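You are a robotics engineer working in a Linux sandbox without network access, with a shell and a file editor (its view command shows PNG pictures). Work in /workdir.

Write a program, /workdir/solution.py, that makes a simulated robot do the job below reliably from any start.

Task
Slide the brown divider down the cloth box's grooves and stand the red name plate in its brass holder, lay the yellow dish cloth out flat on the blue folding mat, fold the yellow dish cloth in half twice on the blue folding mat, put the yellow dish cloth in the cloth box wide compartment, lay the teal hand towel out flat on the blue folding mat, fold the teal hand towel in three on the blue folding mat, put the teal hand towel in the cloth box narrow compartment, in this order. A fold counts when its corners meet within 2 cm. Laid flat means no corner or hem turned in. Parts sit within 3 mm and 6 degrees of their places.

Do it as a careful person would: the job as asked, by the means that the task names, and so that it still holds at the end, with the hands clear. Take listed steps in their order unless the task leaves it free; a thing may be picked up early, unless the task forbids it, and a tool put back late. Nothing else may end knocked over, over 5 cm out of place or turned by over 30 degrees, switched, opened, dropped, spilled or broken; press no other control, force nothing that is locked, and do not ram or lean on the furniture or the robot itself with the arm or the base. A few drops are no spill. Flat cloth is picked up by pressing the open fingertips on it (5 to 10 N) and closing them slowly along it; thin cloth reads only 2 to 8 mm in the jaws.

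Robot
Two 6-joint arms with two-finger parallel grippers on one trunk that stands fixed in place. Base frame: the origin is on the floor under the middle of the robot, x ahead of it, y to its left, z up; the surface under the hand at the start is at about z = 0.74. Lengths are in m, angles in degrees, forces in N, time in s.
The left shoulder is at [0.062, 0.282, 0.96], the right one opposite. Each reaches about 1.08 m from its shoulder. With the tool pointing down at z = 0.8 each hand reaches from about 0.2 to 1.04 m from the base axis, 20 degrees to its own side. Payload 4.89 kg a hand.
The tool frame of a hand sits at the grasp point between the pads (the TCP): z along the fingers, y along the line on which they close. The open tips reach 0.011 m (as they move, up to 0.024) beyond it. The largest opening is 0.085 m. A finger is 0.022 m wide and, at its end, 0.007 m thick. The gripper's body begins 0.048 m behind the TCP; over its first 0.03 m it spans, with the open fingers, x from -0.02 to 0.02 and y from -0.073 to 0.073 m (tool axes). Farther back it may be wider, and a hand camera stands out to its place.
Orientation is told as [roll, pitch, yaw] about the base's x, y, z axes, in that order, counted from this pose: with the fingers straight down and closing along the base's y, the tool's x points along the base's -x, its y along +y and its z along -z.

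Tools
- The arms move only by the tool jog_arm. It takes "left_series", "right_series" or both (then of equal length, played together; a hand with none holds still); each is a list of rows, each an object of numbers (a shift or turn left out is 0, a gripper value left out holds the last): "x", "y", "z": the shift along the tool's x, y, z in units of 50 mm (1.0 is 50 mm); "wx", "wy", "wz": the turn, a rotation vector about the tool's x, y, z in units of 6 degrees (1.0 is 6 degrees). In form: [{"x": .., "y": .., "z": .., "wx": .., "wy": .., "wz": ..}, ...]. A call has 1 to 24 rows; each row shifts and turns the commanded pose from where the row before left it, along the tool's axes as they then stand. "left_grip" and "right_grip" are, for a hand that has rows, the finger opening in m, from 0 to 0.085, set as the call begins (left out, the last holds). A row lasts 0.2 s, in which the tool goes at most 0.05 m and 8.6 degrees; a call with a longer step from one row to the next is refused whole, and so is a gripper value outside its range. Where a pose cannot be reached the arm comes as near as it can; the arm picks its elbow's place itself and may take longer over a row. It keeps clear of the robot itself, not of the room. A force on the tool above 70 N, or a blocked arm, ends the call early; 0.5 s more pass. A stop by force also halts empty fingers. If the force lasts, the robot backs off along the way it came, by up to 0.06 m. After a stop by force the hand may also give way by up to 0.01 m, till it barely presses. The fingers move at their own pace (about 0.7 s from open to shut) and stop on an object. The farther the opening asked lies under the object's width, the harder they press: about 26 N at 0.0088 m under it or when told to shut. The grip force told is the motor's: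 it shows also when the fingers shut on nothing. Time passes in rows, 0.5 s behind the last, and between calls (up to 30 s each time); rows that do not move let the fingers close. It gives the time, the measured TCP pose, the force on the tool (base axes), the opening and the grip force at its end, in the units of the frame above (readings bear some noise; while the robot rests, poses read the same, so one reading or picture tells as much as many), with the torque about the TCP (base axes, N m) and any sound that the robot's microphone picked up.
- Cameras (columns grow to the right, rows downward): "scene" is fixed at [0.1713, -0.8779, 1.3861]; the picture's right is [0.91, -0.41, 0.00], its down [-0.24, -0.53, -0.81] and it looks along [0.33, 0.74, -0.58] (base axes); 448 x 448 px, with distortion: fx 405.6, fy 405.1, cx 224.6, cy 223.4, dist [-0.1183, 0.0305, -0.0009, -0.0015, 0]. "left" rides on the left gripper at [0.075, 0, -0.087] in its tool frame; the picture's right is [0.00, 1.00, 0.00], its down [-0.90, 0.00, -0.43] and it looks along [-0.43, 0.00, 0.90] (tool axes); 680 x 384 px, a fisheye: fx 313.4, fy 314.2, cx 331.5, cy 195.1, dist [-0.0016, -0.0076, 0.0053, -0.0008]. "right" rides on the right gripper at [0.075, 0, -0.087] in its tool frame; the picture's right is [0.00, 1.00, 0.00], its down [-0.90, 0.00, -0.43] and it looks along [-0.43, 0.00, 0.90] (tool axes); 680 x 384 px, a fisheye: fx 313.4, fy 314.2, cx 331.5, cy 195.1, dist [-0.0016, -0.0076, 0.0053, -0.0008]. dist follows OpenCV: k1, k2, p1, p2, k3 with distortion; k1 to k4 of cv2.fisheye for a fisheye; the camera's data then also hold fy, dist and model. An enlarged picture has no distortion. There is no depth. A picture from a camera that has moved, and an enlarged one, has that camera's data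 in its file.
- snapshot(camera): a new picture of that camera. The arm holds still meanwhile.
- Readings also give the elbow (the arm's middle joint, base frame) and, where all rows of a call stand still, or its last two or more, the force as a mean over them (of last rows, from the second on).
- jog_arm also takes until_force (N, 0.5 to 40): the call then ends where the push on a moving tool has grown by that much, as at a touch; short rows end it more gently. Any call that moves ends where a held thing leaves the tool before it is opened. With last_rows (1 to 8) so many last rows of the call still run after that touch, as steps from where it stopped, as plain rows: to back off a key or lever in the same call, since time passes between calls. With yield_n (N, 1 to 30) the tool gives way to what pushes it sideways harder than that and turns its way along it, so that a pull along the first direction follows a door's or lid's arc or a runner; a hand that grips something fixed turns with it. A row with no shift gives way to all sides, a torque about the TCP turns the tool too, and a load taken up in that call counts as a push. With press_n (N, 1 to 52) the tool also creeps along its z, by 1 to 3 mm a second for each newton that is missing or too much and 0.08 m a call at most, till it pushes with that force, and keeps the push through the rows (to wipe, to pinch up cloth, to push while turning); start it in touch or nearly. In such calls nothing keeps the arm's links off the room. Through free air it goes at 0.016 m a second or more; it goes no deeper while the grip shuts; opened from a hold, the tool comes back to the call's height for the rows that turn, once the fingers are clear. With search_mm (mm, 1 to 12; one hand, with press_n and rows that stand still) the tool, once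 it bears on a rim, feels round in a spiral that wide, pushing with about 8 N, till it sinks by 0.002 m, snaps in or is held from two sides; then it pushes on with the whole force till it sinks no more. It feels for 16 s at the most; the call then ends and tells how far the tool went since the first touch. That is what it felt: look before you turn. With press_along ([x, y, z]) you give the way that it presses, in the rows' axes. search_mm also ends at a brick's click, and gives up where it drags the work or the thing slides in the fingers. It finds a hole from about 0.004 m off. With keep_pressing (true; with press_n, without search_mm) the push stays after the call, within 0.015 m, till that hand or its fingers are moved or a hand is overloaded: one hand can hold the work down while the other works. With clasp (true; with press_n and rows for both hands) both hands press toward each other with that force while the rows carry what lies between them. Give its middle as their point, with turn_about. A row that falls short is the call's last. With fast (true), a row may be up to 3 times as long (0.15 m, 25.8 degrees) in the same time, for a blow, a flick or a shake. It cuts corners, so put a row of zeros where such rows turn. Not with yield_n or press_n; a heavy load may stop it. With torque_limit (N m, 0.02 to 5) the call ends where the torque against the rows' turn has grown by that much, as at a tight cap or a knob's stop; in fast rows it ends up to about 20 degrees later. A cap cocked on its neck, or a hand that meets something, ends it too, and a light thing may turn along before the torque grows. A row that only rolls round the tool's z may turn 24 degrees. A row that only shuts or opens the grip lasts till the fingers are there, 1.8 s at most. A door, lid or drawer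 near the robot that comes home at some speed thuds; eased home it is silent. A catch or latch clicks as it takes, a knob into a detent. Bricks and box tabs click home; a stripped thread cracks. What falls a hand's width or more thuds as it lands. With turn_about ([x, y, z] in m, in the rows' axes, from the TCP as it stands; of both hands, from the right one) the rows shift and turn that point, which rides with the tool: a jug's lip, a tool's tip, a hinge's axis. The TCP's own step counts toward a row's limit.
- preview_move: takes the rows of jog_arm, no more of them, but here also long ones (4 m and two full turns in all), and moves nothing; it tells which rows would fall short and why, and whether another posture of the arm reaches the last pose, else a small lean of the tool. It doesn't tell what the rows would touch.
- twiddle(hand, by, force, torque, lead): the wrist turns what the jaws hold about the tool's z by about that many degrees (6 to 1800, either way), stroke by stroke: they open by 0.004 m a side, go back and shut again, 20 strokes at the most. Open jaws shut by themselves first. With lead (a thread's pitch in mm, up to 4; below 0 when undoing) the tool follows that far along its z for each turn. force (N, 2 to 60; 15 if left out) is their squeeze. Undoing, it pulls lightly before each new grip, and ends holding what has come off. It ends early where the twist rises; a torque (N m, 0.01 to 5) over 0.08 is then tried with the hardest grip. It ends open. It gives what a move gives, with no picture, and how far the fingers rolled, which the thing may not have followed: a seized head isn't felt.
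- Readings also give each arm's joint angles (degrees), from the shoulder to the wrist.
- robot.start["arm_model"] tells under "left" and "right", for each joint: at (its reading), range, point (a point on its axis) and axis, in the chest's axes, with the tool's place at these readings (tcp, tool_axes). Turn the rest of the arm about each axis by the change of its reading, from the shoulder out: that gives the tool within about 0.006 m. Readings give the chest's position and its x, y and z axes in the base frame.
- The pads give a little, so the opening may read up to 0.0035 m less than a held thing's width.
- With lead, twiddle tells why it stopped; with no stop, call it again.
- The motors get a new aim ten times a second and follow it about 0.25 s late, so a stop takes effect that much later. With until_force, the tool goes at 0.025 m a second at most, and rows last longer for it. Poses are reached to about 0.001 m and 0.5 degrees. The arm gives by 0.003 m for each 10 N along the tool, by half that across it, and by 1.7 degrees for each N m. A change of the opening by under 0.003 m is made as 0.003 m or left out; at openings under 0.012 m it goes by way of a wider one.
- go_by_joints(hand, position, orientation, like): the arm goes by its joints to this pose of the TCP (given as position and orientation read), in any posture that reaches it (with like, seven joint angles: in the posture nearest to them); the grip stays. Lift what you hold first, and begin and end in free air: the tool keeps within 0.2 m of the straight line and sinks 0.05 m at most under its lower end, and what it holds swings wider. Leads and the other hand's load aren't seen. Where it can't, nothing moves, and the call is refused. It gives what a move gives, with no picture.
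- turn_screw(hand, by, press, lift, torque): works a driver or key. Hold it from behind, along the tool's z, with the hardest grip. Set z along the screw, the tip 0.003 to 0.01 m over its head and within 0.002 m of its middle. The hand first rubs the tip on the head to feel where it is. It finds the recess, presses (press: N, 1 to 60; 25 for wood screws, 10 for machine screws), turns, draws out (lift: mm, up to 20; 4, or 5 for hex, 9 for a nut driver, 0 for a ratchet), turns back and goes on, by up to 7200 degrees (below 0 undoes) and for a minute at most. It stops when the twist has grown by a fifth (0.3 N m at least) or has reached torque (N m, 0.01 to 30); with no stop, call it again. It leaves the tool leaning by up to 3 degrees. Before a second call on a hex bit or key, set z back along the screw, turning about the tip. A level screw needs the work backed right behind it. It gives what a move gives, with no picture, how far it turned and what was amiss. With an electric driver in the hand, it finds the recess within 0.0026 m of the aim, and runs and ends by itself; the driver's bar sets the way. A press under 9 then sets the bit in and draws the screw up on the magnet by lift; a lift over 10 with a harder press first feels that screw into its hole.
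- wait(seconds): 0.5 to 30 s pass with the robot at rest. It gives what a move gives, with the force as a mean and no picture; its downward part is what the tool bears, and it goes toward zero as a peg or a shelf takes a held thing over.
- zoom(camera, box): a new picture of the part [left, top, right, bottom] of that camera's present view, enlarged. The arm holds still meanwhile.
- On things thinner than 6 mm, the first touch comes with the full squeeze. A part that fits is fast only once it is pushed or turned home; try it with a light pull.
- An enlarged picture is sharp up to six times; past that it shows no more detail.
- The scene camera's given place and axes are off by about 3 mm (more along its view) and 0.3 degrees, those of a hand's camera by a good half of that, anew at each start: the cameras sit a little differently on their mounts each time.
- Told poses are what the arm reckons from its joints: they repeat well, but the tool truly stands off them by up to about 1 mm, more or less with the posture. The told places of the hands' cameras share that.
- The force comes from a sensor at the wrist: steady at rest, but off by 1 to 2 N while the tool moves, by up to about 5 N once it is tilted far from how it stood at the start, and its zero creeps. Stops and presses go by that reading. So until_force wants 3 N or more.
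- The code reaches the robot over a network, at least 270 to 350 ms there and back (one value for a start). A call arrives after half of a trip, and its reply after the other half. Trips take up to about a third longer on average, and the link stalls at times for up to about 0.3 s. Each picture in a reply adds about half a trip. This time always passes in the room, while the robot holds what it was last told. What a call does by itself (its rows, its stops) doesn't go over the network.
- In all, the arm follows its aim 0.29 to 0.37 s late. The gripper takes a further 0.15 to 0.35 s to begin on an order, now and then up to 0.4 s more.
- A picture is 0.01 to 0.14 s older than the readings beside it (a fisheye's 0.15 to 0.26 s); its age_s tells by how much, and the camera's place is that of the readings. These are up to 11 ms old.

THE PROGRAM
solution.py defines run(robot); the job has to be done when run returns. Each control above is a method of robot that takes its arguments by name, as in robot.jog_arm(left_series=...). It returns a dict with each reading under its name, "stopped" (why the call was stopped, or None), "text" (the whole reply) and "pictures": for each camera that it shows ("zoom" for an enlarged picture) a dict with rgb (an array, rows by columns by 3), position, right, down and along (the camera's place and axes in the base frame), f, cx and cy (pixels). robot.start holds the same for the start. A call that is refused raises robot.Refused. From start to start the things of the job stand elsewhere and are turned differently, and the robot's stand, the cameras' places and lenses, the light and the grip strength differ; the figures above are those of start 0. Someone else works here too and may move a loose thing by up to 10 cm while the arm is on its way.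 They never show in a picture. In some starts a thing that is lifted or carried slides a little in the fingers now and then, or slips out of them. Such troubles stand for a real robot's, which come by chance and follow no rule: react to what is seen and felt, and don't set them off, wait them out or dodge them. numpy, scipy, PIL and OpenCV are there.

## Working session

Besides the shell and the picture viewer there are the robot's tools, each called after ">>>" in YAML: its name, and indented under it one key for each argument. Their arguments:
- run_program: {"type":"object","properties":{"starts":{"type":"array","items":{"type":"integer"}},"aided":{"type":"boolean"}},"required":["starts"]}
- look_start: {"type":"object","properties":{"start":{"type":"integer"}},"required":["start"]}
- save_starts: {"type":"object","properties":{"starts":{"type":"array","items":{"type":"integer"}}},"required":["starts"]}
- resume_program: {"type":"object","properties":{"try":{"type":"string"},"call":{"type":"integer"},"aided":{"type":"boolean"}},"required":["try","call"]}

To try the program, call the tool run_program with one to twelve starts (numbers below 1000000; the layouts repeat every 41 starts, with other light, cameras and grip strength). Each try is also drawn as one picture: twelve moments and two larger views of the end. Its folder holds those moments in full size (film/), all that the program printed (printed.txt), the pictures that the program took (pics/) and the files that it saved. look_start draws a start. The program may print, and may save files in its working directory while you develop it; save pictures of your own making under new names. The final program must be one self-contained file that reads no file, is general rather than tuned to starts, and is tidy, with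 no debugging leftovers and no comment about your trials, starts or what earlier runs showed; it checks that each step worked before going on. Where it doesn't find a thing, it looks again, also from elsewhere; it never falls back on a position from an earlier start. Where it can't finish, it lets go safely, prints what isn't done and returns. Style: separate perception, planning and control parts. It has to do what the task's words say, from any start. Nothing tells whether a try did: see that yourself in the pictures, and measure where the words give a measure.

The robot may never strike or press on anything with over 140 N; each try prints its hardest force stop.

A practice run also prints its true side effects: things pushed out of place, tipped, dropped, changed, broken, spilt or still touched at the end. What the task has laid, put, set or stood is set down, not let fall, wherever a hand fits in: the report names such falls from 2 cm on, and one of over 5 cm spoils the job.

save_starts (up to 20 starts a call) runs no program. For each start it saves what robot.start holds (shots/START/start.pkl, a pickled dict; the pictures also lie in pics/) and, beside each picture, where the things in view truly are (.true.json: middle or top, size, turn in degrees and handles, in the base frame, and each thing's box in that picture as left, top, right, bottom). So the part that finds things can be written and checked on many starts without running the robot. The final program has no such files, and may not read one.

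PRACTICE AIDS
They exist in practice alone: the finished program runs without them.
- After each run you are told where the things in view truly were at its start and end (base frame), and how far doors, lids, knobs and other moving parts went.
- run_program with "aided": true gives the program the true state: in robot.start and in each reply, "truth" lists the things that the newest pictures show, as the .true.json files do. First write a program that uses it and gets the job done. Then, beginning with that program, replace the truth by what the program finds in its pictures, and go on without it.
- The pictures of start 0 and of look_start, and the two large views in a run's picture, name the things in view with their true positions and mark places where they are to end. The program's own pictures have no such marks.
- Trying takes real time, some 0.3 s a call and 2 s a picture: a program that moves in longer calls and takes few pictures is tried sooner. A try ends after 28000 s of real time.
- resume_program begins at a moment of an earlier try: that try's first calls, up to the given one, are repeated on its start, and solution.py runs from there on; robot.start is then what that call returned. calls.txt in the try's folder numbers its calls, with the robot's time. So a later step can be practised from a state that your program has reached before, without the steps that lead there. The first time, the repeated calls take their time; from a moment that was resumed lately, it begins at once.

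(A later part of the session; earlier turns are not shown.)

```bash
cd /workdir && cat src/30_control* src/32_cloth_hands*
```

```text
# =============================================================================
# Control
# =============================================================================

ROW_SECONDS, ROW_SHIFT, ROW_TURN, ROWS_PER_CALL = 0.2, 0.05, 6.0, 24


class Rig:
    """The robot's calls, in terms of poses and pictures."""

    def __init__(self, robot):
        self.robot = robot
        self.readings = dict(robot.start)
        self.cast = {hand: np.zeros(2) for hand in HANDS}
        self.mount = {hand: np.zeros(6) for hand in HANDS}
        self.lens = {}
        self.parking = {hand: self.pose(hand) for hand in HANDS}
        self.obstacles = []

    def _call(self, control, **arguments):
        reply = getattr(self.robot, control)(**arguments)
        self.readings.update(reply)
        return reply

    def pose(self, hand):
        turn = Rotation.from_euler("xyz", self.readings[hand + "_orientation"], degrees=True)
        pose = Pose.from_tool(np.array(self.readings[hand + "_position"], float), turn.as_matrix() @ TOOL_DOWN)
        return replace(pose, yaw=wrap(pose.yaw, around=arm_plane(hand, pose)[0]), opening=self.opening(hand))

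    def opening(self, hand):
        return self.readings[hand + "_opening"]

    def force(self, hand):
        return np.array(self.readings[hand + "_ft_force"], float)

    def steady_torque(self, hand):
        self.hold([hand], rows=2)
        return np.array(self.readings[hand + "_ft_torque"], float)

    def snapshot(self, hand):
        self.lens[hand] = self._call("snapshot", camera=hand)["pictures"][hand]
        return Picture(self.lens[hand], self.cast[hand], self.mount[hand])

    def close_up(self, hand, points):
        """An enlarged picture of the part of the view that holds the points."""
        if hand not in self.lens:
            self.snapshot(hand)
        pose = self.pose(hand)
        cos, sin = direction(CAMERA_TILT)
        right, down, along = np.array([[0, 1, 0], [-cos, 0, -sin], [-sin, 0, cos]]) @ pose.axes.T
        camera = Picture({**self.lens[hand], "position": pose.tcp + pose.axes @ CAMERA_MOUNT,
                          "right": right, "down": down, "along": along})
        pixels = camera.project(points)
        size = np.array(camera.rgb.shape[1::-1])
        low = np.clip(np.floor(pixels.min(axis=0)), 0, size - 40)
        high = np.clip(np.ceil(pixels.max(axis=0)), low + 40, size)
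        reply = self._call("zoom", camera=hand, box=[int(v) for v in (*low, *high)])
        return Picture(reply["pictures"]["zoom"], self.cast[hand], self.mount[hand])

    @staticmethod
    def _rows(poses):
        rows = []
        for before, after in zip(poses, poses[1:]):
            shift = before.axes.T @ (after.tcp - before.tcp) / ROW_SHIFT
            turn = Rotation.from_matrix(before.axes.T @ after.axes).as_rotvec(degrees=True) / ROW_TURN
            rows.append(dict(zip(("x", "y", "z", "wx", "wy", "wz"), map(float, (*shift, *turn)))))
        return rows

    @staticmethod
    def _steps(start, waypoints, speed):
        """The waypoints cut into steps of one row each, all hands in time with each other."""
        steps = []
        for goal in waypoints:
            count = 0
            for hand in goal:
                turn = np.hypot(goal[hand].yaw - start[hand].yaw, distance(goal[hand].lean, start[hand].lean))
                way = max(distance(goal[hand].tip, start[hand].tip), distance(goal[hand].tcp, start[hand].tcp))
                count = max(count, int(np.ceil(way / (speed * ROW_SECONDS) - 0.02)), int(np.ceil(turn / 7.5 - 0.02)))
            steps += [{hand: start[hand].toward(goal[hand], k / count) for hand in goal} for k in range(1, count + 1)]
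            start = goal
        return steps or [start]

    def move(self, *waypoints, speed=0.23, grip=None, **options):
        """Go through waypoints, each {hand: Pose}. Tells why the robot stopped early, if it did."""
        hands = list(waypoints[0])
        setbacks = 0
        while waypoints:
            start = {hand: self.pose(hand) for hand in hands}
            steps = self._steps(start, waypoints, speed)
            now = steps[:ROWS_PER_CALL]
            series = {hand: self._rows([start[hand]] + [step[hand] for step in now]) for hand in hands}
            stopped = self._jog(series, grip, options)
            if stopped:
                return stopped
            done = len(now)
            if not options and self.miss(now[-1]) > 0.012:
                setbacks += 1
                if setbacks > 2:
                    return "the arm fell short"
                done = min(range(done), key=lambda k: self.miss(now[k]))
            waypoints = steps[done:]
        return None

    def miss(self, goals):
        return max((distance(self.pose(hand).tip, goal.tip) for hand, goal in goals.items()), default=0.0)

    def hold(self, hands, rows=1, grip=None, **options):
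        """Stand still for some rows, to work the fingers or to press."""
        return self._jog({hand: [{"z": 0.0}] * rows for hand in hands}, grip, options) if hands else None

    def _jog(self, series, grip, options):
        arguments = {hand + "_series": rows for hand, rows in series.items()}
        if grip is not None:
            grips = grip if isinstance(grip, dict) else dict.fromkeys(series, grip)
            arguments.update({hand + "_grip": float(opening) for hand, opening in grips.items()})
        return self._call("jog_arm", **arguments, **options)["stopped"]

    def shift(self, hands, xy=(0.0, 0.0), z=0.0, **options):
        return self.move({hand: self.pose(hand).shifted(xy, z) for hand in hands}, **options)

    def travel(self, goals, clear=TABLE_Z + 0.11, **options):
        """Go to the goals, parking a hand that has none. Tells whether the hands arrived."""
        starts = {hand: self.pose(hand) for hand in HANDS}
        if hand_gap(goals) < 0.5 * HAND_CLEARANCE:
            return False
        waypoints = route(starts, {**self.parking, **goals}, clear, self.obstacles)
        if "grip" in options and any(pose.tip[2] < TABLE_Z + 0.05 for pose in starts.values()):
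            self.move(waypoints.pop(0))
        self.move(*waypoints, **options)
        return self.miss(goals) < 0.006

    def touch_down(self, hand, goal, force):
        """Go slowly toward the goal till the hand bears on something. Tells how far short of the goal it stays."""
        way = unit(goal.tip - self.pose(hand).tip)
        self.move({hand: goal}, speed=0.02, until_force=force)
        return (goal.tip - self.pose(hand).tip) @ way




PINCH_FORCE, CREEP_FORCE = 7.0, 5.0
ONE_PLY, FOUR_PLIES = 0.0008, 0.0028      # the least that these read in the jaws


class ClothHands:
    """Pinching, carrying and releasing cloth."""

    def __init__(self, rig):
        self.rig = rig

    def holding(self, hands, least=ONE_PLY):
        return all(least < self.rig.opening(hand) < 0.02 for hand in hands)

    def bear_down(self, hands, force):
        for rows in (5, 3, 3, 3):
            self.rig.hold(hands, rows=rows, press_n=force)
            if all(self.rig.force(hand)[2] > 0.6 * force for hand in hands):
                return

    def creep(self, poses, force, **options):
        """Go to the poses without ceasing to press on the cloth."""
        rig = self.rig
        rig.move({hand: pose.at(rig.pose(hand).tip[2]) for hand, pose in poses.items()}, speed=0.02, press_n=force, **options)

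    def gather(self, start, end, steps, force):
        """Work the pressing fingers from one pose and opening to the other."""
        for share in np.linspace(0.0, 1.0, steps + 1)[1:]:
            self.creep({hand: pose.toward(end[hand], share) for hand, pose in start.items()}, force,
                       grip={hand: pose.opening + share * (end[hand].opening - pose.opening) for hand, pose in start.items()})

    def shut(self, hands):
        if self.rig.hold(hands, grip=0.0):
            self.rig.shift(hands, z=0.002, grip=0.0)

    def pinch(self, path, least=ONE_PLY, dig=False):
        """Press the open fingers on the cloth, creep along the path and shut them on its last leg.

        Tells whether each hand holds at least that much; if not, the cloth is spread out again.
        With `dig`, a hand that stays empty beside a full one tries once more, farther in.
        """
        rig = self.rig
        opened, shut = path[-2:]
        if not rig.travel({hand: pose.shifted(z=0.005) for hand, pose in path[0].items()},
                          grip={hand: pose.opening for hand, pose in opened.items()}):
            return False
        from_edge = any(distance(opened[hand].tip, shut[hand].tip) > 0.005 for hand in opened)
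        force = CREEP_FORCE if from_edge else PINCH_FORCE
        if len(path) > 2:
            self.bear_down(opened, CREEP_FORCE)
            for poses in path[1:-1]:
                self.creep(poses, CREEP_FORCE)
        self.bear_down(opened, force)
        self.gather(opened, shut, 4 if from_edge else 3, force)
        self.shut(opened)
        empty = [hand for hand in opened if not self.holding([hand])]
        if dig and len(empty) == 1 and len(opened) == 2:
            self.dig(empty[0], opened[empty[0]], shut[empty[0]])
        if self.holding(opened, least):
            return True
        self.gather(shut, opened, 2, CREEP_FORCE)
        return False

    def dig(self, hand, opened, shut):
        rig = self.rig
        deeper = unit((shut.tip - opened.tip)[:2])
        rig.move({hand: replace(shut.shifted(0.006 * deeper, 0.008), lean=shut.lean - (shut.lean @ deeper) * deeper)})
        rig.hold([hand], grip=PINCH_OPENING)
        self.bear_down([hand], PINCH_FORCE)
        rig.hold([hand], grip=GATHERED, press_n=PINCH_FORCE)
        self.shut([hand])

    def carry(self, path, speed=0.2):
        """Follow the path; tells whether the cloth is still held at its end."""
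        stopped = self.rig.move(*path, speed=speed)
        return not stopped and self.holding(path[0])

    def stretch(self, widest):
        """Draw the hands apart till the cloth between them is taut."""
        poses = {hand: self.rig.pose(hand) for hand in HANDS}
        line = (poses["left"].tip - poses["right"].tip)[:2]
        shift = unit(line) * max(widest - np.linalg.norm(line), 0.0) / 2
        self.rig.move({hand: pose.shifted(SIDE[hand] * shift) for hand, pose in poses.items()},
                      speed=0.025, until_force=3.0)
        return self.holding(HANDS)

    def release(self, hands, opening=0.035):
        self.rig.hold(hands, grip=opening)

    def push_over(self, hands, way):
        """Let go of a ridge and lay it flat."""
        self.release(hands, RELEASE_OPENING)
        self.rig.shift(hands, 0.032 * way, 0.006, speed=0.08)

    def turn_out(self, hands, way):
        """Let go of a hem that was laid down curled back, and turn it out."""
        rig = self.rig
        self.release(hands, {hand: rig.opening(hand) + 0.022 for hand in hands})
        tracks = [scoop_track(pose, pose.tip[:2] + 0.011 * way, way, 0.02, 0.01) for pose in map(rig.pose, hands)]
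        rig.move(*(dict(zip(hands, poses)) for poses in zip(*tracks)), speed=0.04)

    def iron(self, starts, *path):
        """Push over what stands in the way of the shut fingertips."""
        if self.rig.travel(starts, clear=TABLE_Z + 0.06, grip=0.0):
            self.rig.move(*path, speed=0.04)

    def put_down(self, mat):
        """Lay whatever a hand still holds down on the mat."""
        rig = self.rig
        hands = [hand for hand in HANDS if self.holding([hand])]
        if not hands:
            return
        middle = np.mean([rig.pose(hand).tip[:2] for hand in hands], axis=0)
        shift = mat.world(np.clip(mat.local(middle), -0.06, 0.06)) - middle
        rig.travel({hand: within_reach(hand, replace(rig.pose(hand).shifted(shift).at(MAT_Z + 0.02), lean=np.zeros(2)))
                    for hand in hands})
        self.release(hands)
```

```bash
cd /workdir && cat src/40_bench* src/42_job_cloth* src/50_run*
```

```text
# =============================================================================
# The job
# =============================================================================


class Bench:
    """What is known of the work place, and looking for things on it."""

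    def __init__(self, rig):
        self.rig = rig
        self.mat = self.box = self.overview = None
        self.fitted = []

    def search(self, name, likely, spot, height=0.52, back=0.02):
        """Look from one place after another till `spot` finds the thing in a hand's picture."""
        for hand, pose in lookouts(likely, self.rig.obstacles, height, back):
            self.rig.travel({hand: pose})
            self.overview = self.rig.snapshot(hand)
            found = spot(self.overview)
            if found is not None:
                return found
        raise StepFailed(f"the {name} is not to be seen")

    def survey(self):
        """Find the mat and tune both hand cameras by its colour and its edges."""
        rig = self.rig
        self.mat = self.search("blue folding mat", (0.5, 0.0), spot_mat, height=0.56)
        rig.parking = {hand: parking_pose(hand, self.mat) for hand in HANDS}
        rig.obstacles = room_obstacles(self.mat)
        pictures = {hand: [] for hand in HANDS}
        for poses in calibration_poses(self.mat):
            rig.travel(poses)
            for hand in HANDS:
                pictures[hand].append(rig.snapshot(hand))
        for hand in HANDS:
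            rig.cast[hand] = colour_cast(pictures[hand][1], self.mat)
            balanced = [Picture(picture.data, rig.cast[hand]) for picture in pictures[hand]]
            rig.mount[hand], self.mat = mounting_error(balanced, self.mat)

    def find_box(self):
        rig = self.rig

        def measure(picture):
            rough = spot_box(picture, self.mat)
            if rough is None:
                return None
            rig.travel({FITTING_HAND: overhead_viewpoint(FITTING_HAND, at_height(rough.centre, TABLE_Z), 0.5, rig.obstacles)})
            return measure_box(rig.close_up(FITTING_HAND, at_height(rough.corners(0.03), BOX_RIM_Z)), rough)

        beside_mat = self.mat.world([0.0, -(MAT_SIZE[1] + BOX_SIZE[1]) / 2])
        self.box = self.search("cloth box", beside_mat if self.box is None else self.box.centre, measure)
        rig.obstacles = room_obstacles(self.mat) + box_obstacles(self.box, self.fitted)
        return self.box

    def close_ups(self, hand, points, spread):
        """Enlarged pictures, from three sides, of what lies within the points."""
        pictures = []
        for view in stereo_viewpoints(hand, points[:, :2], points[:, 2].mean(), self.rig.obstacles, spread):
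            self.rig.travel({hand: view})
            pictures.append(self.rig.close_up(hand, points))
        return pictures

    def find_part(self, part, likely):
        """Where a part stands or lies."""
        def measure(picture):
            rough = spot_part(part, picture, self.mat)
            if rough is None:
                return None
            region = Rect.around(rough).corners(0.035)
            hand = FITTING_HAND if self.mat.local(rough)[:, 1].mean() < 0.12 else OTHER[FITTING_HAND]
            points = np.vstack([at_height(region, TABLE_Z), at_height(region, TABLE_Z + 0.06)])
            return measure_part(part, self.close_ups(hand, points, 0.45), part.seat(self.box))

        return set_upright(self.search(part.name, likely, measure, height=0.42, back=0.2))

    def find_cloth(self, cloth, likely):
        """How a cloth lies; measured anew if it reaches beyond the place where it was spotted."""
        def measure(picture):
            outline = spot_cloth(cloth, picture, self.mat, self.box)
            for _ in range(0 if outline is None else 3):
                region = Rect((outline.min(axis=0) + outline.max(axis=0)) / 2, np.ptp(outline, axis=0) + 0.04, 0.0)
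                z = BOX_FLOOR_Z if self.box.overhang(region.centre) < 0.0 else MAT_Z
                pictures = self.close_ups(nearer_hand(region.centre), at_height(region.corners(), z + 0.005), 0.2)
                shape = measure_cloth(cloth, pictures, region.corners(0.03), z, self.box)
                if shape is None or region.overhang(shape.seen).max() < -0.005:
                    return shape
                outline = shape.seen
            return None

        return self.search(cloth.name, likely, measure)

FOLD_TOLERANCES = (0.02, 0.03)


class ClothJob:
    """Lays one cloth flat, folds it and stows it, looking at it after every move."""
    cloth = wide = stowing = parts = None

    def __init__(self, bench, waiting=None):
        self.bench, self.rig, self.mat, self.waiting = bench, bench.rig, bench.mat, waiting
        self.hands = ClothHands(bench.rig)
        self.site = Rect(bench.mat.world([0.0, -0.018]), np.full(2, self.cloth.side), bench.mat.yaw)
        self.shape = self.neighbour = None
        self.crease_way = self.loose_way = self.site.axes[0]
        self.tolerance = 0.0

    def finish(self):
        self.look(self.mat.world([0.08, 0.25]))
        for attempt, self.tolerance in enumerate(FOLD_TOLERANCES):
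            if attempt:
                self.unfold()
            self.flatten()
            if self.fold() and self.stow():
                return
        raise StepFailed(f"the {self.cloth.name} does not lie neatly folded in its compartment")

    def look(self, likely=None):
        bench = self.bench
        self.shape = bench.find_cloth(self.cloth, self.site.centre if likely is None else likely)
        self.neighbour = spot_cloth(self.waiting, bench.overview, self.mat, bench.box) if self.waiting else None

    def assign(self, tracks):
        return assign_hands(tracks, self.rig.parking, self.rig.obstacles)

    def handle(self, tracks, speed, **pinching):
        """Pinch and follow the tracks. Tells the hands that hold the cloth at the end; none if it got away."""
        path = self.assign(tracks)
        on_cloth = sum(pose.opening > 0.0 for pose in tracks[0])
        if path is None or not self.hands.pinch(path[:on_cloth], **pinching):
            return []
        if not self.hands.carry(path[on_cloth:], speed):
            self.hands.put_down(self.mat)
            return []
        return list(path[0])

    # Laying flat

    def flatten(self):
        tried, areas = [], [0.0, 0.0]
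        for lifts in range(14):
            if self.lies_flat(0.008 if lifts < 6 else 0.013):
                return
            self.clear_site()
            areas.append(self.shape.area / self.cloth.side ** 2)
            stuck = areas[-1] < 0.55 and max(areas[-2:]) < areas[-3] + 0.03
            if stuck:
                areas = [0.0, 0.0]
            tried = self.lift_and_lay(tried, stuck)
            self.look()
            self.smooth()
        if not self.lies_flat(0.013):
            raise StepFailed(f"the {self.cloth.name} does not lie flat")

    def lies_flat(self, longest_flap):
        return (self.shape.area > 0.95 * self.cloth.side ** 2 and self.mat.overhang(self.shape.outline).max() < 0.004
                and all(length < longest_flap for length, _, _ in turned_in_flaps(self.cloth, self.shape)))

    def clear_site(self):
        """Move the cloth that waits its turn aside if it has got onto the site."""
        if self.neighbour is None or self.site.overhang(self.neighbour).min() > 0.0:
            return
        shape = self.bench.find_cloth(self.waiting, self.neighbour.mean(axis=0))
        for track in clearing_tracks(shape, self.site, self.mat.world([0.15, 0.42]), self.shape.outline):
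            if self.assign([track]):
                self.hands.release(self.handle([track], 0.15))
                break
        self.look(self.shape.centre)

    def lift_and_lay(self, tried, one_handed):
        """Lift the cloth by the most promising pinches not yet tried, and lay it down again."""
        for pinches in lifting_options(self.cloth, self.shape, one_handed, self.neighbour):
            if any(len(old) == len(pinches) and all(min(distance(p.point, q.point) for q in old) < 0.015 for p in pinches)
                   for old in tried):
                continue
            laid = self.draw_out(pinches[0]) if len(pinches) == 1 else self.spread(pinches)
            if laid is not None:
                return [] if laid else tried + [pinches]
        raise StepFailed(f"the {self.cloth.name} offers no edge to take it by")

    def draw_out(self, pinch):
        """Hang the cloth from one hand and draw it across the site. Tells whether that worked; None if out of reach."""
        track, way = dragging_track(self.cloth, pinch, self.site)
        if not self.assign([track]):
            return None
        holders = self.handle([track], 0.2)
        if holders:
            self.hands.turn_out(holders, way)
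        return bool(holders)

    def spread(self, pinches):
        """Hang the cloth between both hands and lay it down turned over. Tells whether that worked; None if out of reach."""
        hands, tracks = self.hands, hanging_tracks(self.cloth, pinches, self.site)
        if not self.assign(tracks):
            return None
        if not self.handle(tracks, 0.2, dig=True):
            return False
        if hands.stretch(1.41 * self.cloth.side):
            laying, way = laying_path(self.cloth, pinches, {hand: self.rig.pose(hand) for hand in HANDS}, self.site)
            if hands.carry(laying[:1]) and hands.carry(laying[1:], 0.17):
                hands.turn_out(HANDS, way)
                return True
        hands.put_down(self.mat)
        return False

    def smooth(self):
        """Turn out the corners and hems of a nearly flat cloth."""
        flaps = turned_in_flaps(self.cloth, self.shape) if self.shape.area > 0.88 * self.cloth.side ** 2 else []
        if 0 < len(flaps) <= 9 and not self.lies_flat(0.008):
            for path in filter(None, (self.assign([smoothing_track(*flap)]) for flap in flaps)):
                self.hands.iron(*path)
            self.look()

    # Folding and stowing

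    def fold(self):
        raise NotImplementedError

    def is_folded(self, parts):
        return fold_misfit(self.cloth, self.shape, parts) < self.tolerance

    def make_fold(self, tracks, way, **pinching):
        holders = self.handle(tracks, 0.15, **pinching)
        if holders and way is None:
            self.hands.release(holders)
        elif holders:
            self.hands.push_over(holders, way)
        self.look()

    def stow(self):
        """Tells whether the cloth ends folded in its compartment."""
        for _ in range(3):
            sheet, space = self.shape.sheet, compartment(self.bench.find_box(), self.wide)
            tracks = self.stowing(sheet, sheet.side_facing(self.crease_way), space)
            holders = self.handle(tracks, 0.1)
            if holders:
                self.hands.release(holders)
                space = compartment(self.bench.find_box(), self.wide)
                self.look(space.centre)
                return self.is_folded(self.parts) and space.overhang(self.shape.outline).max() < 0.003
            self.look()
            if not self.is_folded(self.parts):
                break
        return False

    def unfold(self):
        """Undo a poor fold by lifting the cloth by its top layer."""
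        for turn in range(4):
            drawn = self.draw_out(unfolding_pinches(self.shape, self.loose_way)[turn])
            if drawn is not None:
                self.look(None if drawn else self.shape.centre)
            if drawn:
                return


class DishClothJob(ClothJob):
    cloth, wide, stowing, parts = DISH_CLOTH, True, staticmethod(drawing_in), (2, 2)

    def fold(self):
        """Tells whether the cloth ends folded in half twice."""
        ahead, self.crease_way = self.site.axes[0], -self.site.axes[1]
        self.loose_way = -self.crease_way
        for _ in range(2):
            if self.lies_flat(0.013):
                self.make_fold(halving(self.shape.sheet, self.site.centre, self.crease_way), self.crease_way)
        before_box = self.site.world([np.clip(self.site.local(compartment(self.bench.box, self.wide).centre)[0], -0.07, 0.07), 0.0])
        for _ in range(3):
            if self.is_folded((1, 2)):
                tracks = quartering(self.shape.sheet, self.shape.curled_side(ahead) + 2, before_box, self.crease_way)
                self.loose_way = unit((tracks[0][-1].tip - tracks[1][-1].tip)[:2]) - self.crease_way
                self.make_fold(tracks, None, least=FOUR_PLIES)
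        return self.is_folded(self.parts)


class HandTowelJob(ClothJob):
    cloth, wide, stowing, parts = HAND_TOWEL, False, staticmethod(lifting_in), (1, 3)

    def fold(self):
        """Tells whether the towel ends folded in three."""
        for _ in range(2):
            if self.lies_flat(0.013):
                tracks, way = pleating(self.shape.sheet, self.shape.curled_side(self.site.axes[0]) + 2)
                self.crease_way = self.loose_way = -way
                self.make_fold(tracks, way)
        return self.is_folded(self.parts)


def withdraw(bench):
    """Set down whatever is still held, and take the hands clear."""
    if bench.mat is not None:
        ClothHands(bench.rig).put_down(bench.mat)
    bench.rig.travel({}, grip=WIDE_OPEN)


def run(robot):
    bench = Bench(Rig(robot))
    steps = [("sliding the brown divider down its grooves", lambda: PartJob(bench, DIVIDER).fit()),
             ("standing the red name plate in its holder", lambda: PartJob(bench, NAME_PLATE).fit()),
             ("folding and stowing the yellow dish cloth", lambda: DishClothJob(bench, waiting=HAND_TOWEL).finish()),
             ("folding and stowing the teal hand towel", lambda: HandTowelJob(bench).finish())]
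    try:
        bench.survey()
        while steps:
            steps[0][1]()
            print("Done:", steps.pop(0)[0])
    except (StepFailed, robot.Refused) as trouble:
        print(f"Stopped: {trouble}. Not done: " + "; ".join(name for name, _ in steps))
    try:
        withdraw(bench)
    except robot.Refused as trouble:
        print(f"The hands could not be taken clear: {trouble}")
```

```bash
cd /workdir && cat dev/flip2.py dev/t36.py; echo ------; cat dev/t35.py
```

```text
HEM_BITE=0.018
def hem_pinch(sheet,side,offset,bite,layers):
    middle, inward = np.mean(sheet.ends(side), axis=0), sheet.inward(side)
    along = -left_of(inward)
    aside = np.abs((sheet.outline - middle) @ along - offset)
    beside = sheet.outline[aside < aside.min() + 0.006]
    edge=middle + offset * along + np.min((beside - middle) @ inward) * inward
    return Pinch.at_edge(edge, inward, bite, layers),edge
def vault(pinch,start,goal,z):
    rise=0.3*distance(start,goal)
    return [pinch.held(start+share*(goal-start),z+up*rise) for share,up in ((0.36,1),(0.64,1),(1,0))]
def flipping(sheet,side,share,layers,below,short=0.025,inset=0.016):
    first,second=[],[]
    for sign in (-1,1):
        pinch,edge=hem_pinch(sheet,side,sign*(sheet.lengths[side]/2-inset),CORNER_BITE,layers)
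        _,far=hem_pinch(sheet,side+2,-sign*(sheet.lengths[(side+2)%4]/2-inset),CORNER_BITE,layers)
        goal=edge+share*(far-edge);way=unit(far-edge);z=(layers+below)*LAYER
        first.append(pinch.poses+vault(pinch,pinch.point,goal-(CORNER_BITE+short)*way,z+0.003))
        stand=goal-(HEM_BITE+short+0.004)*way
        back=edge+(HEM_BITE+0.008)*way
        second.append([replace(pinch.held(stand,z+0.001),opening=0.05),replace(pinch.held(stand,z+0.002),opening=GATHERED)]
           +vault(pinch,stand,back,layers*LAYER+0.008)+vault(pinch,back,goal-0.013*way,z+0.008))
    return first,second
def flip(J,side,share,layers,below,rep,shots=True):
    rig=J.rig;H=J.hands
    a,b=flipping(J.shape.sheet,side,share,layers,below)
    path=J.assign([x+y for x,y in zip(a,b)]);n=len(a[0])
    if path is None: return rep('nopath')
    hs=list(path[0]);_b.print([(h,round(p.yaw),p.lean.round().tolist()) for h,p in path[0].items()])
    def shot():
        if shots:
            for h in HANDS: tipshot(rig,h)
    H.pinch(path[:2]);rep('pinched')
    H.carry(path[2:n],0.15);rep('over')
    H.release(hs,0.05);rig.move(path[n],speed=0.04);rep('open');shot()
    rig.move(path[n+1],grip=0.03);rig.hold(hs,grip=GATHERED);H.shut(hs);rep('clasped');shot()
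    H.carry(path[n+2:],0.15);rep('laid');H.release(hs,0.045);rep('released')
    J.look()
def reporter(rig,name):
    def rep(t):
        T=truth(rig,name)
        _b.print(t,T and ' '.join('%d,%d,%d'%tuple(c) for c in (np.array(T['own_corners'])*1000-[0,0,742]).round()),[round(1000*rig.opening(h),1) for h in HANDS])
    return rep
@guarded
def run(robot):
    J=lab(robot,0.52,-0.08,DISH_CLOTH);rig=J.rig;H=J.hands;WATCH[0]='yellow';rep=reporter(rig,'yellow')
    J.look();rep('start')
    flip(J,J.shape.sheet.side_facing([1,0]),1.0,2,2,rep);side(rig,at_height(J.shape.centre,0.75),0.11)
------
def C(rig): 
    return np.array(truth(rig,'yellow')['own_corners'])
def clasp(J,path):
    rig=J.rig;opened,shut=path[:2]
    rig.travel({h:p.shifted(z=0.02) for h,p in opened.items()},grip={h:p.opening for h,p in opened.items()})
    rig.move({h:p.shifted(z=0.0005) for h,p in opened.items()},speed=0.05)
    for s in (0.5,1.0):
        rig.move({h:p.toward(shut[h],s).shifted(z=0.0005+0.002*s) for h,p in opened.items()},speed=0.02,grip={h:p.opening+s*(shut[h].opening-p.opening) for h,p in opened.items()})
    J.hands.shut(opened)
@guarded
def run(robot):
    J=lab(robot,0.52,-0.08,DISH_CLOTH);rig=J.rig;H=J.hands;WATCH[0]='yellow'
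    def rep(t): _b.print(t,np.int32((C(rig)*1000-[0,0,742]).round()).tolist(),[round(1000*rig.opening(h),1) for h in HANDS])
    J.look();rep('start');c=C(rig)[[3,0]];X=np.array([1.0,0]);Y=np.array([0,1.0])
    pinches=[Pinch.at_edge(p[:2]+[-0.004,-SIDE[h]*0.014],X,0.021) for h,p in zip(HANDS,c)]
    path=J.assign(hanging_tracks(J.cloth,pinches,J.site));clasp(J,path);rep('clasped');tipshot(rig,'right');tipshot(rig,'left')
    H.carry(path[2:],0.2);rep('hanging');side(rig,[0.5,-0.08,0.9],0.22)
    laying,way=laying_path(J.cloth,pinches,{h:rig.pose(h) for h in HANDS},J.site)
    H.carry(laying[:1]);H.carry(laying[1:],0.17);rep('laid');H.release(HANDS,0.045);rep('released')
    J.look();rep('flat');side(rig,at_height(J.shape.centre,0.75),0.2)
    J.make_fold(halving(J.shape.sheet,J.site.centre,-Y),-Y);rep('half');side(rig,at_height(J.shape.centre,0.75),0.17)
```

```bash
cd /workdir && cat dev/b.sh dev/build.sh dev/hook.py dev/rec.py dev/common.py dev/full.py dev/show.sh
```

```text
#!/bin/bash
cd /workdir; dev/build.sh dev/hook.py dev/rec.py dev/common.py "$@"
#!/bin/bash
# usage: build.sh [dev tails...]  -> solution.py ; also dev/lib.py
cd /workdir
cat src/*.py > dev/lib.py
if [ $# -eq 0 ]; then cp dev/lib.py solution.py; else cat dev/lib.py dev/log.py "$@" > solution.py; fi
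python3 -m py_compile solution.py && echo built; date

import pickle, time, traceback
def truth(rig,name):
    for t in rig.readings.get('truth',[]) or []:
        if t['name'].startswith(name): return t
def tc(rig,name):
    t=truth(rig,name)
    return t and (t['own_corners'],t['lies_open'],t['top_z'])
def guarded(f):
    def run(robot):
        try: f(robot)
        except Exception:
            print(traceback.format_exc());_b.print(traceback.format_exc()[-90:])
    return run
NCALL=[0]
_oc=Rig._call
def _lc(self,control,**a):
    t=time.time();r=_oc(self,control,**a);NCALL[0]+=1
    if control=='jog_arm':
        hs=[h for h in HANDS if h+'_series' in a]
        print('  #%d jog %d rows real %.1f clock %.1f'%(NCALL[0],len(a[hs[0]+'_series']),time.time()-t,r['clock']),{k:v for k,v in a.items() if 'series' not in k},*[(h[0],self.pose(h).tip.round(4).tolist(),round(float(self.pose(h).yaw),1),self.pose(h).lean.round(1).tolist(),r[h+'_ft_force'],r[h+'_opening'],r[h+'_grasp_force'],round(float(r[h+'_ft_torque'][0]),3)) for h in hs],('TOUCH '+r['stopped'][11:32] if 'as much as' in (r['stopped'] or '') else (r['stopped'] or '')[:200]),[l[:260] for l in r['text'].split('\n') if not l.startswith(('left_','right_','chest','clock','left joints','right joints')) and not (r['stopped'] and r['stopped'][:25] in l)] or '')
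    return r
Rig._call=_lc

def side(rig,point,half=0.07):
    if 'scene' not in rig.lens: rig.lens['scene']=rig._call('snapshot',camera='scene')['pictures']['scene']
    d=rig.lens['scene']
    A=np.array([d['right'],d['down'],d['along']]);s=A@(np.array(point)-d['position'])
    u=s[:2]/s[2];r2=u@u;u=u*(1+d['dist'][0]*r2+d['dist'][1]*r2*r2)
    c=np.array([d['cx'],d['cy']])+d['f']*u;w=max(20,d['f']*half/s[2])
    box=[int(np.clip(v,0,448)) for v in (*(c-w),*(c+w))]
    try: keep(rig._call('zoom',camera='scene',box=box)['pictures']['zoom'])
    except Exception as e: print('side',e)
def keep(d):
    im=np.asarray(d['rgb']).astype(np.float32);im=np.clip(im*(215/np.percentile(im,99)),0,255).astype(np.uint8)
    cv2.imwrite('shot%03d.jpg'%NCALL[0],im[:,:,::-1])
# records every cloth look (with truth when aided) and the pinches that follow it
REC={'n':0,'last':None}
def _dump():
    r=REC['last'];pickle.dump(r,open('look_%02d.pkl'%r['n'],'wb'))
_mc=measure_cloth
def measure_cloth(cloth,pictures,region,z,box):
    sh=_mc(cloth,pictures,region,z,box)
    rig=REC['rig']
    pics=[{**p.data,'position':p.position,'right':p.axes[0],'down':p.axes[1],'along':p.axes[2],'rgb':cv2.imencode('.jpg',np.asarray(p.data['rgb']),[1,98,cv2.IMWRITE_JPEG_SAMPLING_FACTOR,cv2.IMWRITE_JPEG_SAMPLING_FACTOR_444])[1].tobytes()} for p in pictures]
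    cast=-np.log(pictures[0].rgb[0,0]/(np.asarray(pictures[0].data['rgb'])[0,0]+2.0))[[0,2]]
    REC['last']=dict(n=REC['n'],pics=pics,cast=cast,frame=region,cloth=cloth.name,truth=truth(rig,cloth.name),call=NCALL[0],z=z,pinches=[],note='',box=(box.centre,box.yaw))
    REC['n']+=1;_dump()
    if sh is not None:
        s=sh.sheet
        print('LOOK',REC['n']-1,cloth.name[0],'call',NCALL[0],'area %.3f'%(sh.area/cloth.side**2),'len',(s.lengths*1000).round(),'cd',(s.corner_dents*1000).round(),'sd',(s.side_dents*1000).round(),tc(rig,cloth.name))
    return sh
def note(t):
    REC['last']['note']+=t+' ';print('NOTE',t);_dump()
_h=ClothJob.handle
def _h2(self,tracks,*a,**k):
    for t in tracks:
        p=[q for q in t if q.opening>0][-1];REC['last']['pinches'].append((p.tip[:2],direction(p.yaw)))
    _dump();r=_h(self,tracks,*a,**k)
    if not r: note('!FAIL' if self.assign(tracks) else '!NOPATH')
    return r
ClothJob.handle=_h2
_p=ClothHands.shut
def _p2(self,hands):
    _p(self,hands);note('/'.join('%s%.1f'%(h[0],1000*self.rig.opening(h)) for h in sorted(hands)))
ClothHands.shut=_p2
def _noted(f,t):
    def g(*a,**k):
        note(t);return f(*a,**k)
    return g
halving=_noted(halving,'F1');quartering=_noted(quartering,'F2');pleating=_noted(pleating,'F3');smoothing_track=_noted(smoothing_track,'s')
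clearing_tracks=_noted(clearing_tracks,'CLEAR')
ClothJob.stow=_noted(ClothJob.stow,'STOW');ClothJob.unfold=_noted(ClothJob.unfold,'UNFOLD')
_ri=Rig.__init__
def _ri2(self,robot):
    _ri(self,robot);REC['rig']=self
Rig.__init__=_ri2
def lab(robot,mx,my,cloth,fitted=()):
    rig=Rig(robot);b=Bench(rig)
    b.mat=Rect(np.array([mx,my]),MAT_SIZE,0.0)
    b.box=Rect(b.mat.world([0.0075,-0.35]),BOX_SIZE,0.0)
    rig.obstacles=room_obstacles(b.mat)+box_obstacles(b.box,[DIVIDER,NAME_PLATE]);b.fitted=[DIVIDER,NAME_PLATE]
    rig.parking={h:parking_pose(h,b.mat) for h in HANDS}
    for h in HANDS: rig.cast[h]=colour_cast(rig.snapshot(h),b.mat)
    J=(DishClothJob if cloth is DISH_CLOTH else HandTowelJob)(b);J.tolerance=0.02
    return J
def tipshot(rig,h,r=0.045):
    t=rig.pose(h).tip
    keep(rig.close_up(h,t+r*np.array([[1,1,0],[1,-1,0],[-1,1,0],[-1,-1,0],[0,0,1]])).data)
def spread(J,tag=''):
    c=np.array(truth(J.rig,J.cloth.name)['own_corners'])*1000
    s=Sheet(J.shape.outline)
    _b.print(tag,np.int32((c-c.mean(0)).round()).tolist(),'max %.0f'%max(distance(a,b) for a in c for b in c),'len',np.int32((s.lengths*1000).round()).tolist())
WATCH=[None]
_c3=Rig._call
def _c4(self,control,**a):
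    r=_c3(self,control,**a)
    t=WATCH[0] and control=='jog_arm' and truth(self,WATCH[0])
    if t: print('   C',' '.join('%d,%d,%d'%(round(c[0]*1000),round(c[1]*1000),round(c[2]*1000-742)) for c in t['own_corners']))
    return r
Rig._call=_c4
_fin=ClothJob.finish
def _fin2(self):
    WATCH[0]=self.cloth.name
    try: _fin(self)
    except StepFailed as e:
        _b.print('FAILED',e)
        if self.bench.box.overhang(self.shape.centre)>0: raise
ClothJob.finish=_fin2
run=guarded(run)
#!/bin/bash
# montage of the newest resume run: looks + zooms not belonging to looks
cd /workdir; d=$(ls -d runs/* | sort | tail -1); date; echo $d
grep -E "LOOK|TRIAL|NOTE|Error|FAILED" $d/log.txt | cut -c1-220
python3 - $d ${1:-6} ${2:-300} ${3:-0.18} <<'P'
import sys,glob,json;sys.path.insert(0,'dev')
from looks import *
d=sys.argv[1];px=int(sys.argv[3])
ims=[draw(f,px,float(sys.argv[4])) for f in sorted(glob.glob(d+'/look*.pkl'))]
for f in sorted(glob.glob(d+'/shot*.jpg')):
    im=cv2.resize(cv2.imread(f),(px,px),interpolation=cv2.INTER_AREA);cv2.putText(im,f.split('shot')[1][:-4],(3,12),0,0.45,(0,255,0),1);ims.append(im)
mont(ims,int(sys.argv[2]),'/tmp/m.png')
P
```

```bash
cd /workdir && cat src/22_plan_parts.py src/31_part_hands.py src/41_job_parts.py
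```

```text
# =============================================================================
# Planning: the divider and the name plate
# =============================================================================

FITTING_HAND = "right"
GRIP_DEPTH, APPROACH, MOST_LEAN = 0.021, 0.052, 52.0


@dataclass
class Grasp:
    """A hand's hold on a part: its shut fingertips and its axes in the part's frame, and the width it takes."""
    hand: str
    tip: np.ndarray
    axes: np.ndarray
    width: float

    @property
    def opening(self):
        return self.width + 0.014

    def pose(self, frame, back=0.0):
        axes = frame.axes @ self.axes
        pose = Pose.from_tool(frame.world(self.tip) - (TIP_REACH + back) * axes[:, 2], axes)
        return replace(pose, yaw=wrap(pose.yaw, around=arm_plane(self.hand, pose)[0]), opening=self.opening)

    def lean(self, frame):
        return np.degrees(np.arccos(np.clip(-frame.axes[2] @ self.axes[:, 2], -1.0, 1.0)))

    def kept_above(self, frame, floor):
        """Drawn back so far that no corner of a fingertip is under the floor."""
        rises = frame.axes[2] @ self.axes
        shortening = 0.013 * (self.width / WIDE_OPEN) ** 2.3
        lowest = frame.world(self.tip)[2] - shortening * rises[2] - FINGER_HALF_WIDTH * abs(rises[0])
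        lowest -= (self.width / 2 + FINGERTIP) * abs(rises[1])
        return replace(self, tip=self.tip + max(floor - lowest, 0.0) / rises[2] * self.axes[:, 2])


@dataclass
class Leg:
    """One hand takes a part from one frame to another."""
    grasp: Grasp
    start: Frame
    goal: Frame


def possible_grasps(part, hands):
    """Grasps across each size of the part that fits the jaws, from all round; each with its handicap."""
    places = (0.0, -0.04, 0.04, -0.08, 0.08) if part.length > 0.2 else (0.0,)
    for axis, angle in product(np.flatnonzero(part.size < WIDE_OPEN - 0.014), range(0, 360, 5)):
        closing = np.eye(3)[axis]
        fingers = rotation(angle * closing) @ np.eye(3)[axis - 1]
        beyond = GRIP_DEPTH - np.min((part.size / 2 - [0.0, 0.0, 0.6 * part.lettering]) / np.abs(fingers).clip(1e-6))
        for hand, along, sign in product(hands, places, (1, -1)):
            tip = [0.0, along, 0.6 * part.lettering] + beyond * fingers
            axes = np.column_stack([sign * np.cross(closing, fingers), sign * closing, fingers])
            yield Grasp(hand, tip, axes, part.size[axis]), 200 * abs(along) + 30 * (hand != FITTING_HAND) + 30 * part.size[axis]


def can_hold(part, grasp, frame, obstacles):
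    """Whether the hand reaches the part in this frame, with room for itself and for lifting it."""
    poses = [grasp.pose(frame), grasp.pose(frame, back=APPROACH), grasp.pose(frame.raised(0.045))]
    centres, radii = hand_spheres(grasp.hand, poses[0])
    from_part = np.linalg.norm((np.abs(frame.local(centres)) - part.size / 2).clip(0), axis=1) - radii
    return (from_part[radii > 0.018].min() > ROOM_CLEARANCE
            and all(spare_reach(grasp.hand, pose) > 0.008 and room_gap(grasp.hand, pose, obstacles) > 0.0
                    and abs(pose.yaw - arm_plane(grasp.hand, pose)[0]) < WRIST_RANGE for pose in poses))


def plan_leg(part, start, goal, hands, obstacles, taker=None):
    """The Leg with the most upright grasp that works at both ends and leaves room for a taker; or None."""
    options = [(np.hypot(grasp.lean(start), grasp.lean(end)) + handicap - np.trace(start.axes.T @ end.axes), grasp, end)
               for grasp, handicap in possible_grasps(part, hands) if grasp.lean(start) < MOST_LEAN
               for end in part.alike(goal) if grasp.lean(end) < MOST_LEAN]
    floor = max(part.corners(start)[:, 2].min() - 0.002, TABLE_Z)
    beside = {taker.grasp.hand: taker.grasp.pose(taker.start)} if taker else {}
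    for _, grasp, end in sorted(options, key=lambda option: option[0]):
        grasp = grasp.kept_above(start, floor)
        if (can_hold(part, grasp, start, obstacles) and can_hold(part, grasp, end, obstacles)
                and hand_gap({grasp.hand: grasp.pose(end), **beside}) > 2 * HAND_CLEARANCE):
            return Leg(grasp, start, end)
    return None


def lying_on(mat):
    """A part flat on the mat, its top toward the robot."""
    return Frame(at_height(mat.world([0.0, -0.02]), MAT_Z + PART_THICKNESS / 2), rotation([0.0, -90.0, 0.0]))


def plan_fitting(part, place, seat, mat, obstacles):
    """Legs to the seat: one, or two if a long part has to change hands to be turned up; none if neither works."""
    direct = plan_leg(part, place, seat, HANDS, obstacles)
    if direct or part.length < 0.2:
        return [direct] if direct else []
    between_hands = Frame(at_height(mat.world([-0.03, 0.0]), TABLE_Z + 0.13), rotation([45, 0, 0]) @ rotation([0, 0, 90]))
    second = plan_leg(part, between_hands, seat, [FITTING_HAND], obstacles)
    first = second and plan_leg(part, place, between_hands, [OTHER[FITTING_HAND]], obstacles, second)
    return [first, second] if first else []


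def carrying_frames(part, start, goal, obstacles):
    """The part raised over both ends of its way: just clear of what stands between, higher if it is to be turned."""
    way = np.linspace(start.centre, goal.centre, 20)
    level = max([BOX_RIM_Z] + [obstacle.top for obstacle in obstacles if obstacle.top < TABLE_Z + 0.1
                               and obstacle.footprint.overhang(way).min() < part.length / 2 + 0.02]) + 0.012
    if np.trace(start.axes.T @ goal.axes) < 2.7:
        level += 0.06
    return [frame.raised(max(level - part.corners(frame)[:, 2].min(), 0.0)) for frame in (start, goal)]


def pressing_poses(part, seat):
    """Shut fingertips on the part's top edge: near both ends of a long part, on the middle of a short one."""
    places = (-0.3, 0.3) if part.length > 0.2 else (0.0,)
    return [within_reach(FITTING_HAND, Pose(seat.world([0.0, share, 0.5] * part.size), bearing(seat.axes[:, 0])), spare=0.008)
            for share in places]


SEATING_FORCE = 9.0


class PartHand:
    """Picking up a part, carrying it and feeling it into its seat."""

    def __init__(self, rig, grasp):
        self.rig, self.grasp, self.hand = rig, grasp, grasp.hand

    def holding(self):
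        return -0.0042 < self.rig.opening(self.hand) - self.grasp.width < 0.003

    def held_frame(self):
        pose = self.rig.pose(self.hand)
        axes = pose.axes @ self.grasp.axes.T
        return Frame(pose.tip - axes @ self.grasp.tip, axes)

    def take(self, frame, **others):
        """Feel down onto the part, more narrowly if a finger meets something, and grip it. Tells whether it is held."""
        rig, hand, grasp = self.rig, self.hand, self.grasp
        if not rig.travel({hand: grasp.pose(frame, back=APPROACH), **others}, grip={hand: grasp.opening}):
            return False
        short = rig.touch_down(hand, grasp.pose(frame), 5.0)
        if short > 0.003:
            rig.move({hand: grasp.pose(frame, back=short + 0.002)}, grip=grasp.width + 0.006)
            short = rig.touch_down(hand, grasp.pose(frame), 8.0)
        if short < GRIP_DEPTH - 0.006:
            rig.hold([hand], grip=max(grasp.width - 0.015, 0.0))
        self.grasp = replace(grasp, tip=grasp.tip - short * grasp.axes[:, 2])
        return self.holding()

    def carry(self, frame, speed=0.2):
        goal = within_reach(self.hand, self.grasp.pose(frame), spare=0.004)
        return not self.rig.move({self.hand: goal}, speed=speed) and self.holding()

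    def set_down(self, frame):
        self.carry(frame.raised(0.012), speed=0.1)
        self.rig.touch_down(self.hand, self.grasp.pose(frame.raised(-0.002)), 4.0)

    def feel_in(self, aim):
        """Lower the part past the rim in stages. Tells None if it went in; else the twist of what it caught on."""
        rig, hand = self.rig, self.hand
        rim = BOX_RIM_Z - BOX_FLOOR_Z
        self.carry(aim.raised(rim + 0.012), speed=0.1)
        free = rig.steady_torque(hand)
        for depth, force in ((0.0035, 4.0), (0.010, SEATING_FORCE), (0.018, SEATING_FORCE)):
            short = rig.touch_down(hand, self.grasp.pose(aim.raised(rim - depth)), force)
            twist = (rig.steady_torque(hand) - free) @ aim.axes[:, 0]
            if short > 0.0027 or abs(twist) > 0.15:
                return twist
        rig.touch_down(hand, self.grasp.pose(aim.raised(-0.004)), SEATING_FORCE)
        return None

    def insert(self, seat):
        """Feel the part into its seat, shifting it away from where it catches. Tells whether it went in."""
        away = None
        for across, along in ((0, 0), (0, 1.4), (0, -1.4), (0, 2.8), (-3.5, 0), (3.5, 0), (0, -2.8), (0, 4.2)):
            twist = self.feel_in(seat.moved(np.array([across, along * (away or 0.0), 0.0]) / 1000.0))
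            if twist is None or not self.holding():
                return self.holding()
            away = away or -np.copysign(1.0, twist)
        self.carry(seat.raised(BOX_RIM_Z - BOX_FLOOR_Z + 0.03), speed=0.1)
        return False

    def let_go(self):
        self.rig.hold([self.hand], grip=self.grasp.opening)
        self.rig.move({self.hand: self.grasp.pose(self.held_frame(), back=APPROACH)}, speed=0.1)


def press_home(rig, poses):
    """Push on a part's top edge. Tells how far above the poses it was felt at most."""
    heights = []
    for pose in poses:
        rig.travel({FITTING_HAND: pose.shifted(z=0.03)}, clear=pose.tip[2] + 0.03, grip=0.0)
        heights.append(rig.touch_down(FITTING_HAND, pose.shifted(z=-0.005), SEATING_FORCE) - 0.005)
    return max(heights)


class PartJob:
    """Takes a part from wherever it stands or has fallen and fits it into the box."""

    def __init__(self, bench, part):
        self.bench, self.rig, self.part = bench, bench.rig, part
        self.likely = bench.mat.world([0.6 * MAT_SIZE[0], -0.1])

    def fit(self):
        bench, rig, part = self.bench, self.rig, self.part
        for _ in range(9):
            seat = part.seat(bench.find_box())
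            place = bench.find_part(part, self.likely)
            self.likely = place.centre[:2]
            started = part.offset(place, seat) < 0.006 and part.corners(place)[:, 2].max() < BOX_FLOOR_Z + part.height + 0.02
            if started and press_home(rig, pressing_poses(part, seat)) < 0.002:
                bench.fitted.append(part)
                return
            legs = plan_fitting(part, place, seat, bench.mat, rig.obstacles)
            if legs:
                self.bring_to_seat(legs)
            else:
                self.lay_on_mat(place)
        raise StepFailed(f"the {part.name} does not sit in its place")

    def carry(self, hand, goal):
        """Lift the held part and bring it over the goal. Tells whether it is still held."""
        lifted, over = carrying_frames(self.part, hand.held_frame(), goal, self.rig.obstacles)
        arrived = hand.carry(lifted, speed=0.1) and hand.carry(over)
        self.likely = hand.held_frame().centre[:2]
        return arrived

    def fetch(self, leg):
        """Pick the part up and carry it over the leg's goal. Tells the hand; or None."""
        hand = PartHand(self.rig, leg.grasp)
        if hand.take(leg.start) and self.carry(hand, leg.goal):
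            return hand
        self.give_up(hand)
        return None

    def give_up(self, hand):
        """Let go; what is still held is first lowered till it rests on something."""
        if hand.holding():
            self.rig.touch_down(hand.hand, self.rig.pose(hand.hand).at(TABLE_Z), 4.0)
        hand.let_go()

    def lay_on_mat(self, place):
        """Move a part that cannot go straight to its seat to where it is easy to take."""
        leg = plan_leg(self.part, place, lying_on(self.bench.mat), HANDS, self.rig.obstacles)
        if leg is None:
            raise StepFailed(f"the {self.part.name} lies where no hand can take it")
        hand = self.fetch(leg)
        if hand:
            hand.set_down(leg.goal)
            hand.let_go()

    def change_hands(self, giver, leg):
        """The other hand takes the part and carries it over the leg's goal. Tells that hand; or None."""
        rig, taker = self.rig, PartHand(self.rig, leg.grasp)
        if not taker.take(leg.start, **{giver.hand: rig.pose(giver.hand)}):
            giver, taker = taker, giver
        giver.let_go()
        rig.travel({taker.hand: rig.pose(taker.hand)})
        if taker.hand == leg.grasp.hand and self.carry(taker, leg.goal):
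            return taker
        self.give_up(taker)
        return None

    def bring_to_seat(self, legs):
        bench, part = self.bench, self.part
        hand = self.fetch(legs[0])
        if hand and len(legs) > 1:
            hand = self.change_hands(hand, legs[1])
        if hand is None:
            return
        seat = legs[-1].goal
        for _ in range(2):
            if box_stayed(self.rig.snapshot(hand.hand), bench.box):
                break
            seat = max(part.alike(part.seat(bench.find_box())), key=lambda frame: np.trace(frame.axes.T @ seat.axes))
            self.carry(hand, seat)
        if hand.holding() and hand.insert(seat):
            hand.let_go()
            return
        if hand.holding():
            self.carry(hand, Frame(lying_on(bench.mat).centre, seat.axes))
        self.give_up(hand)
```

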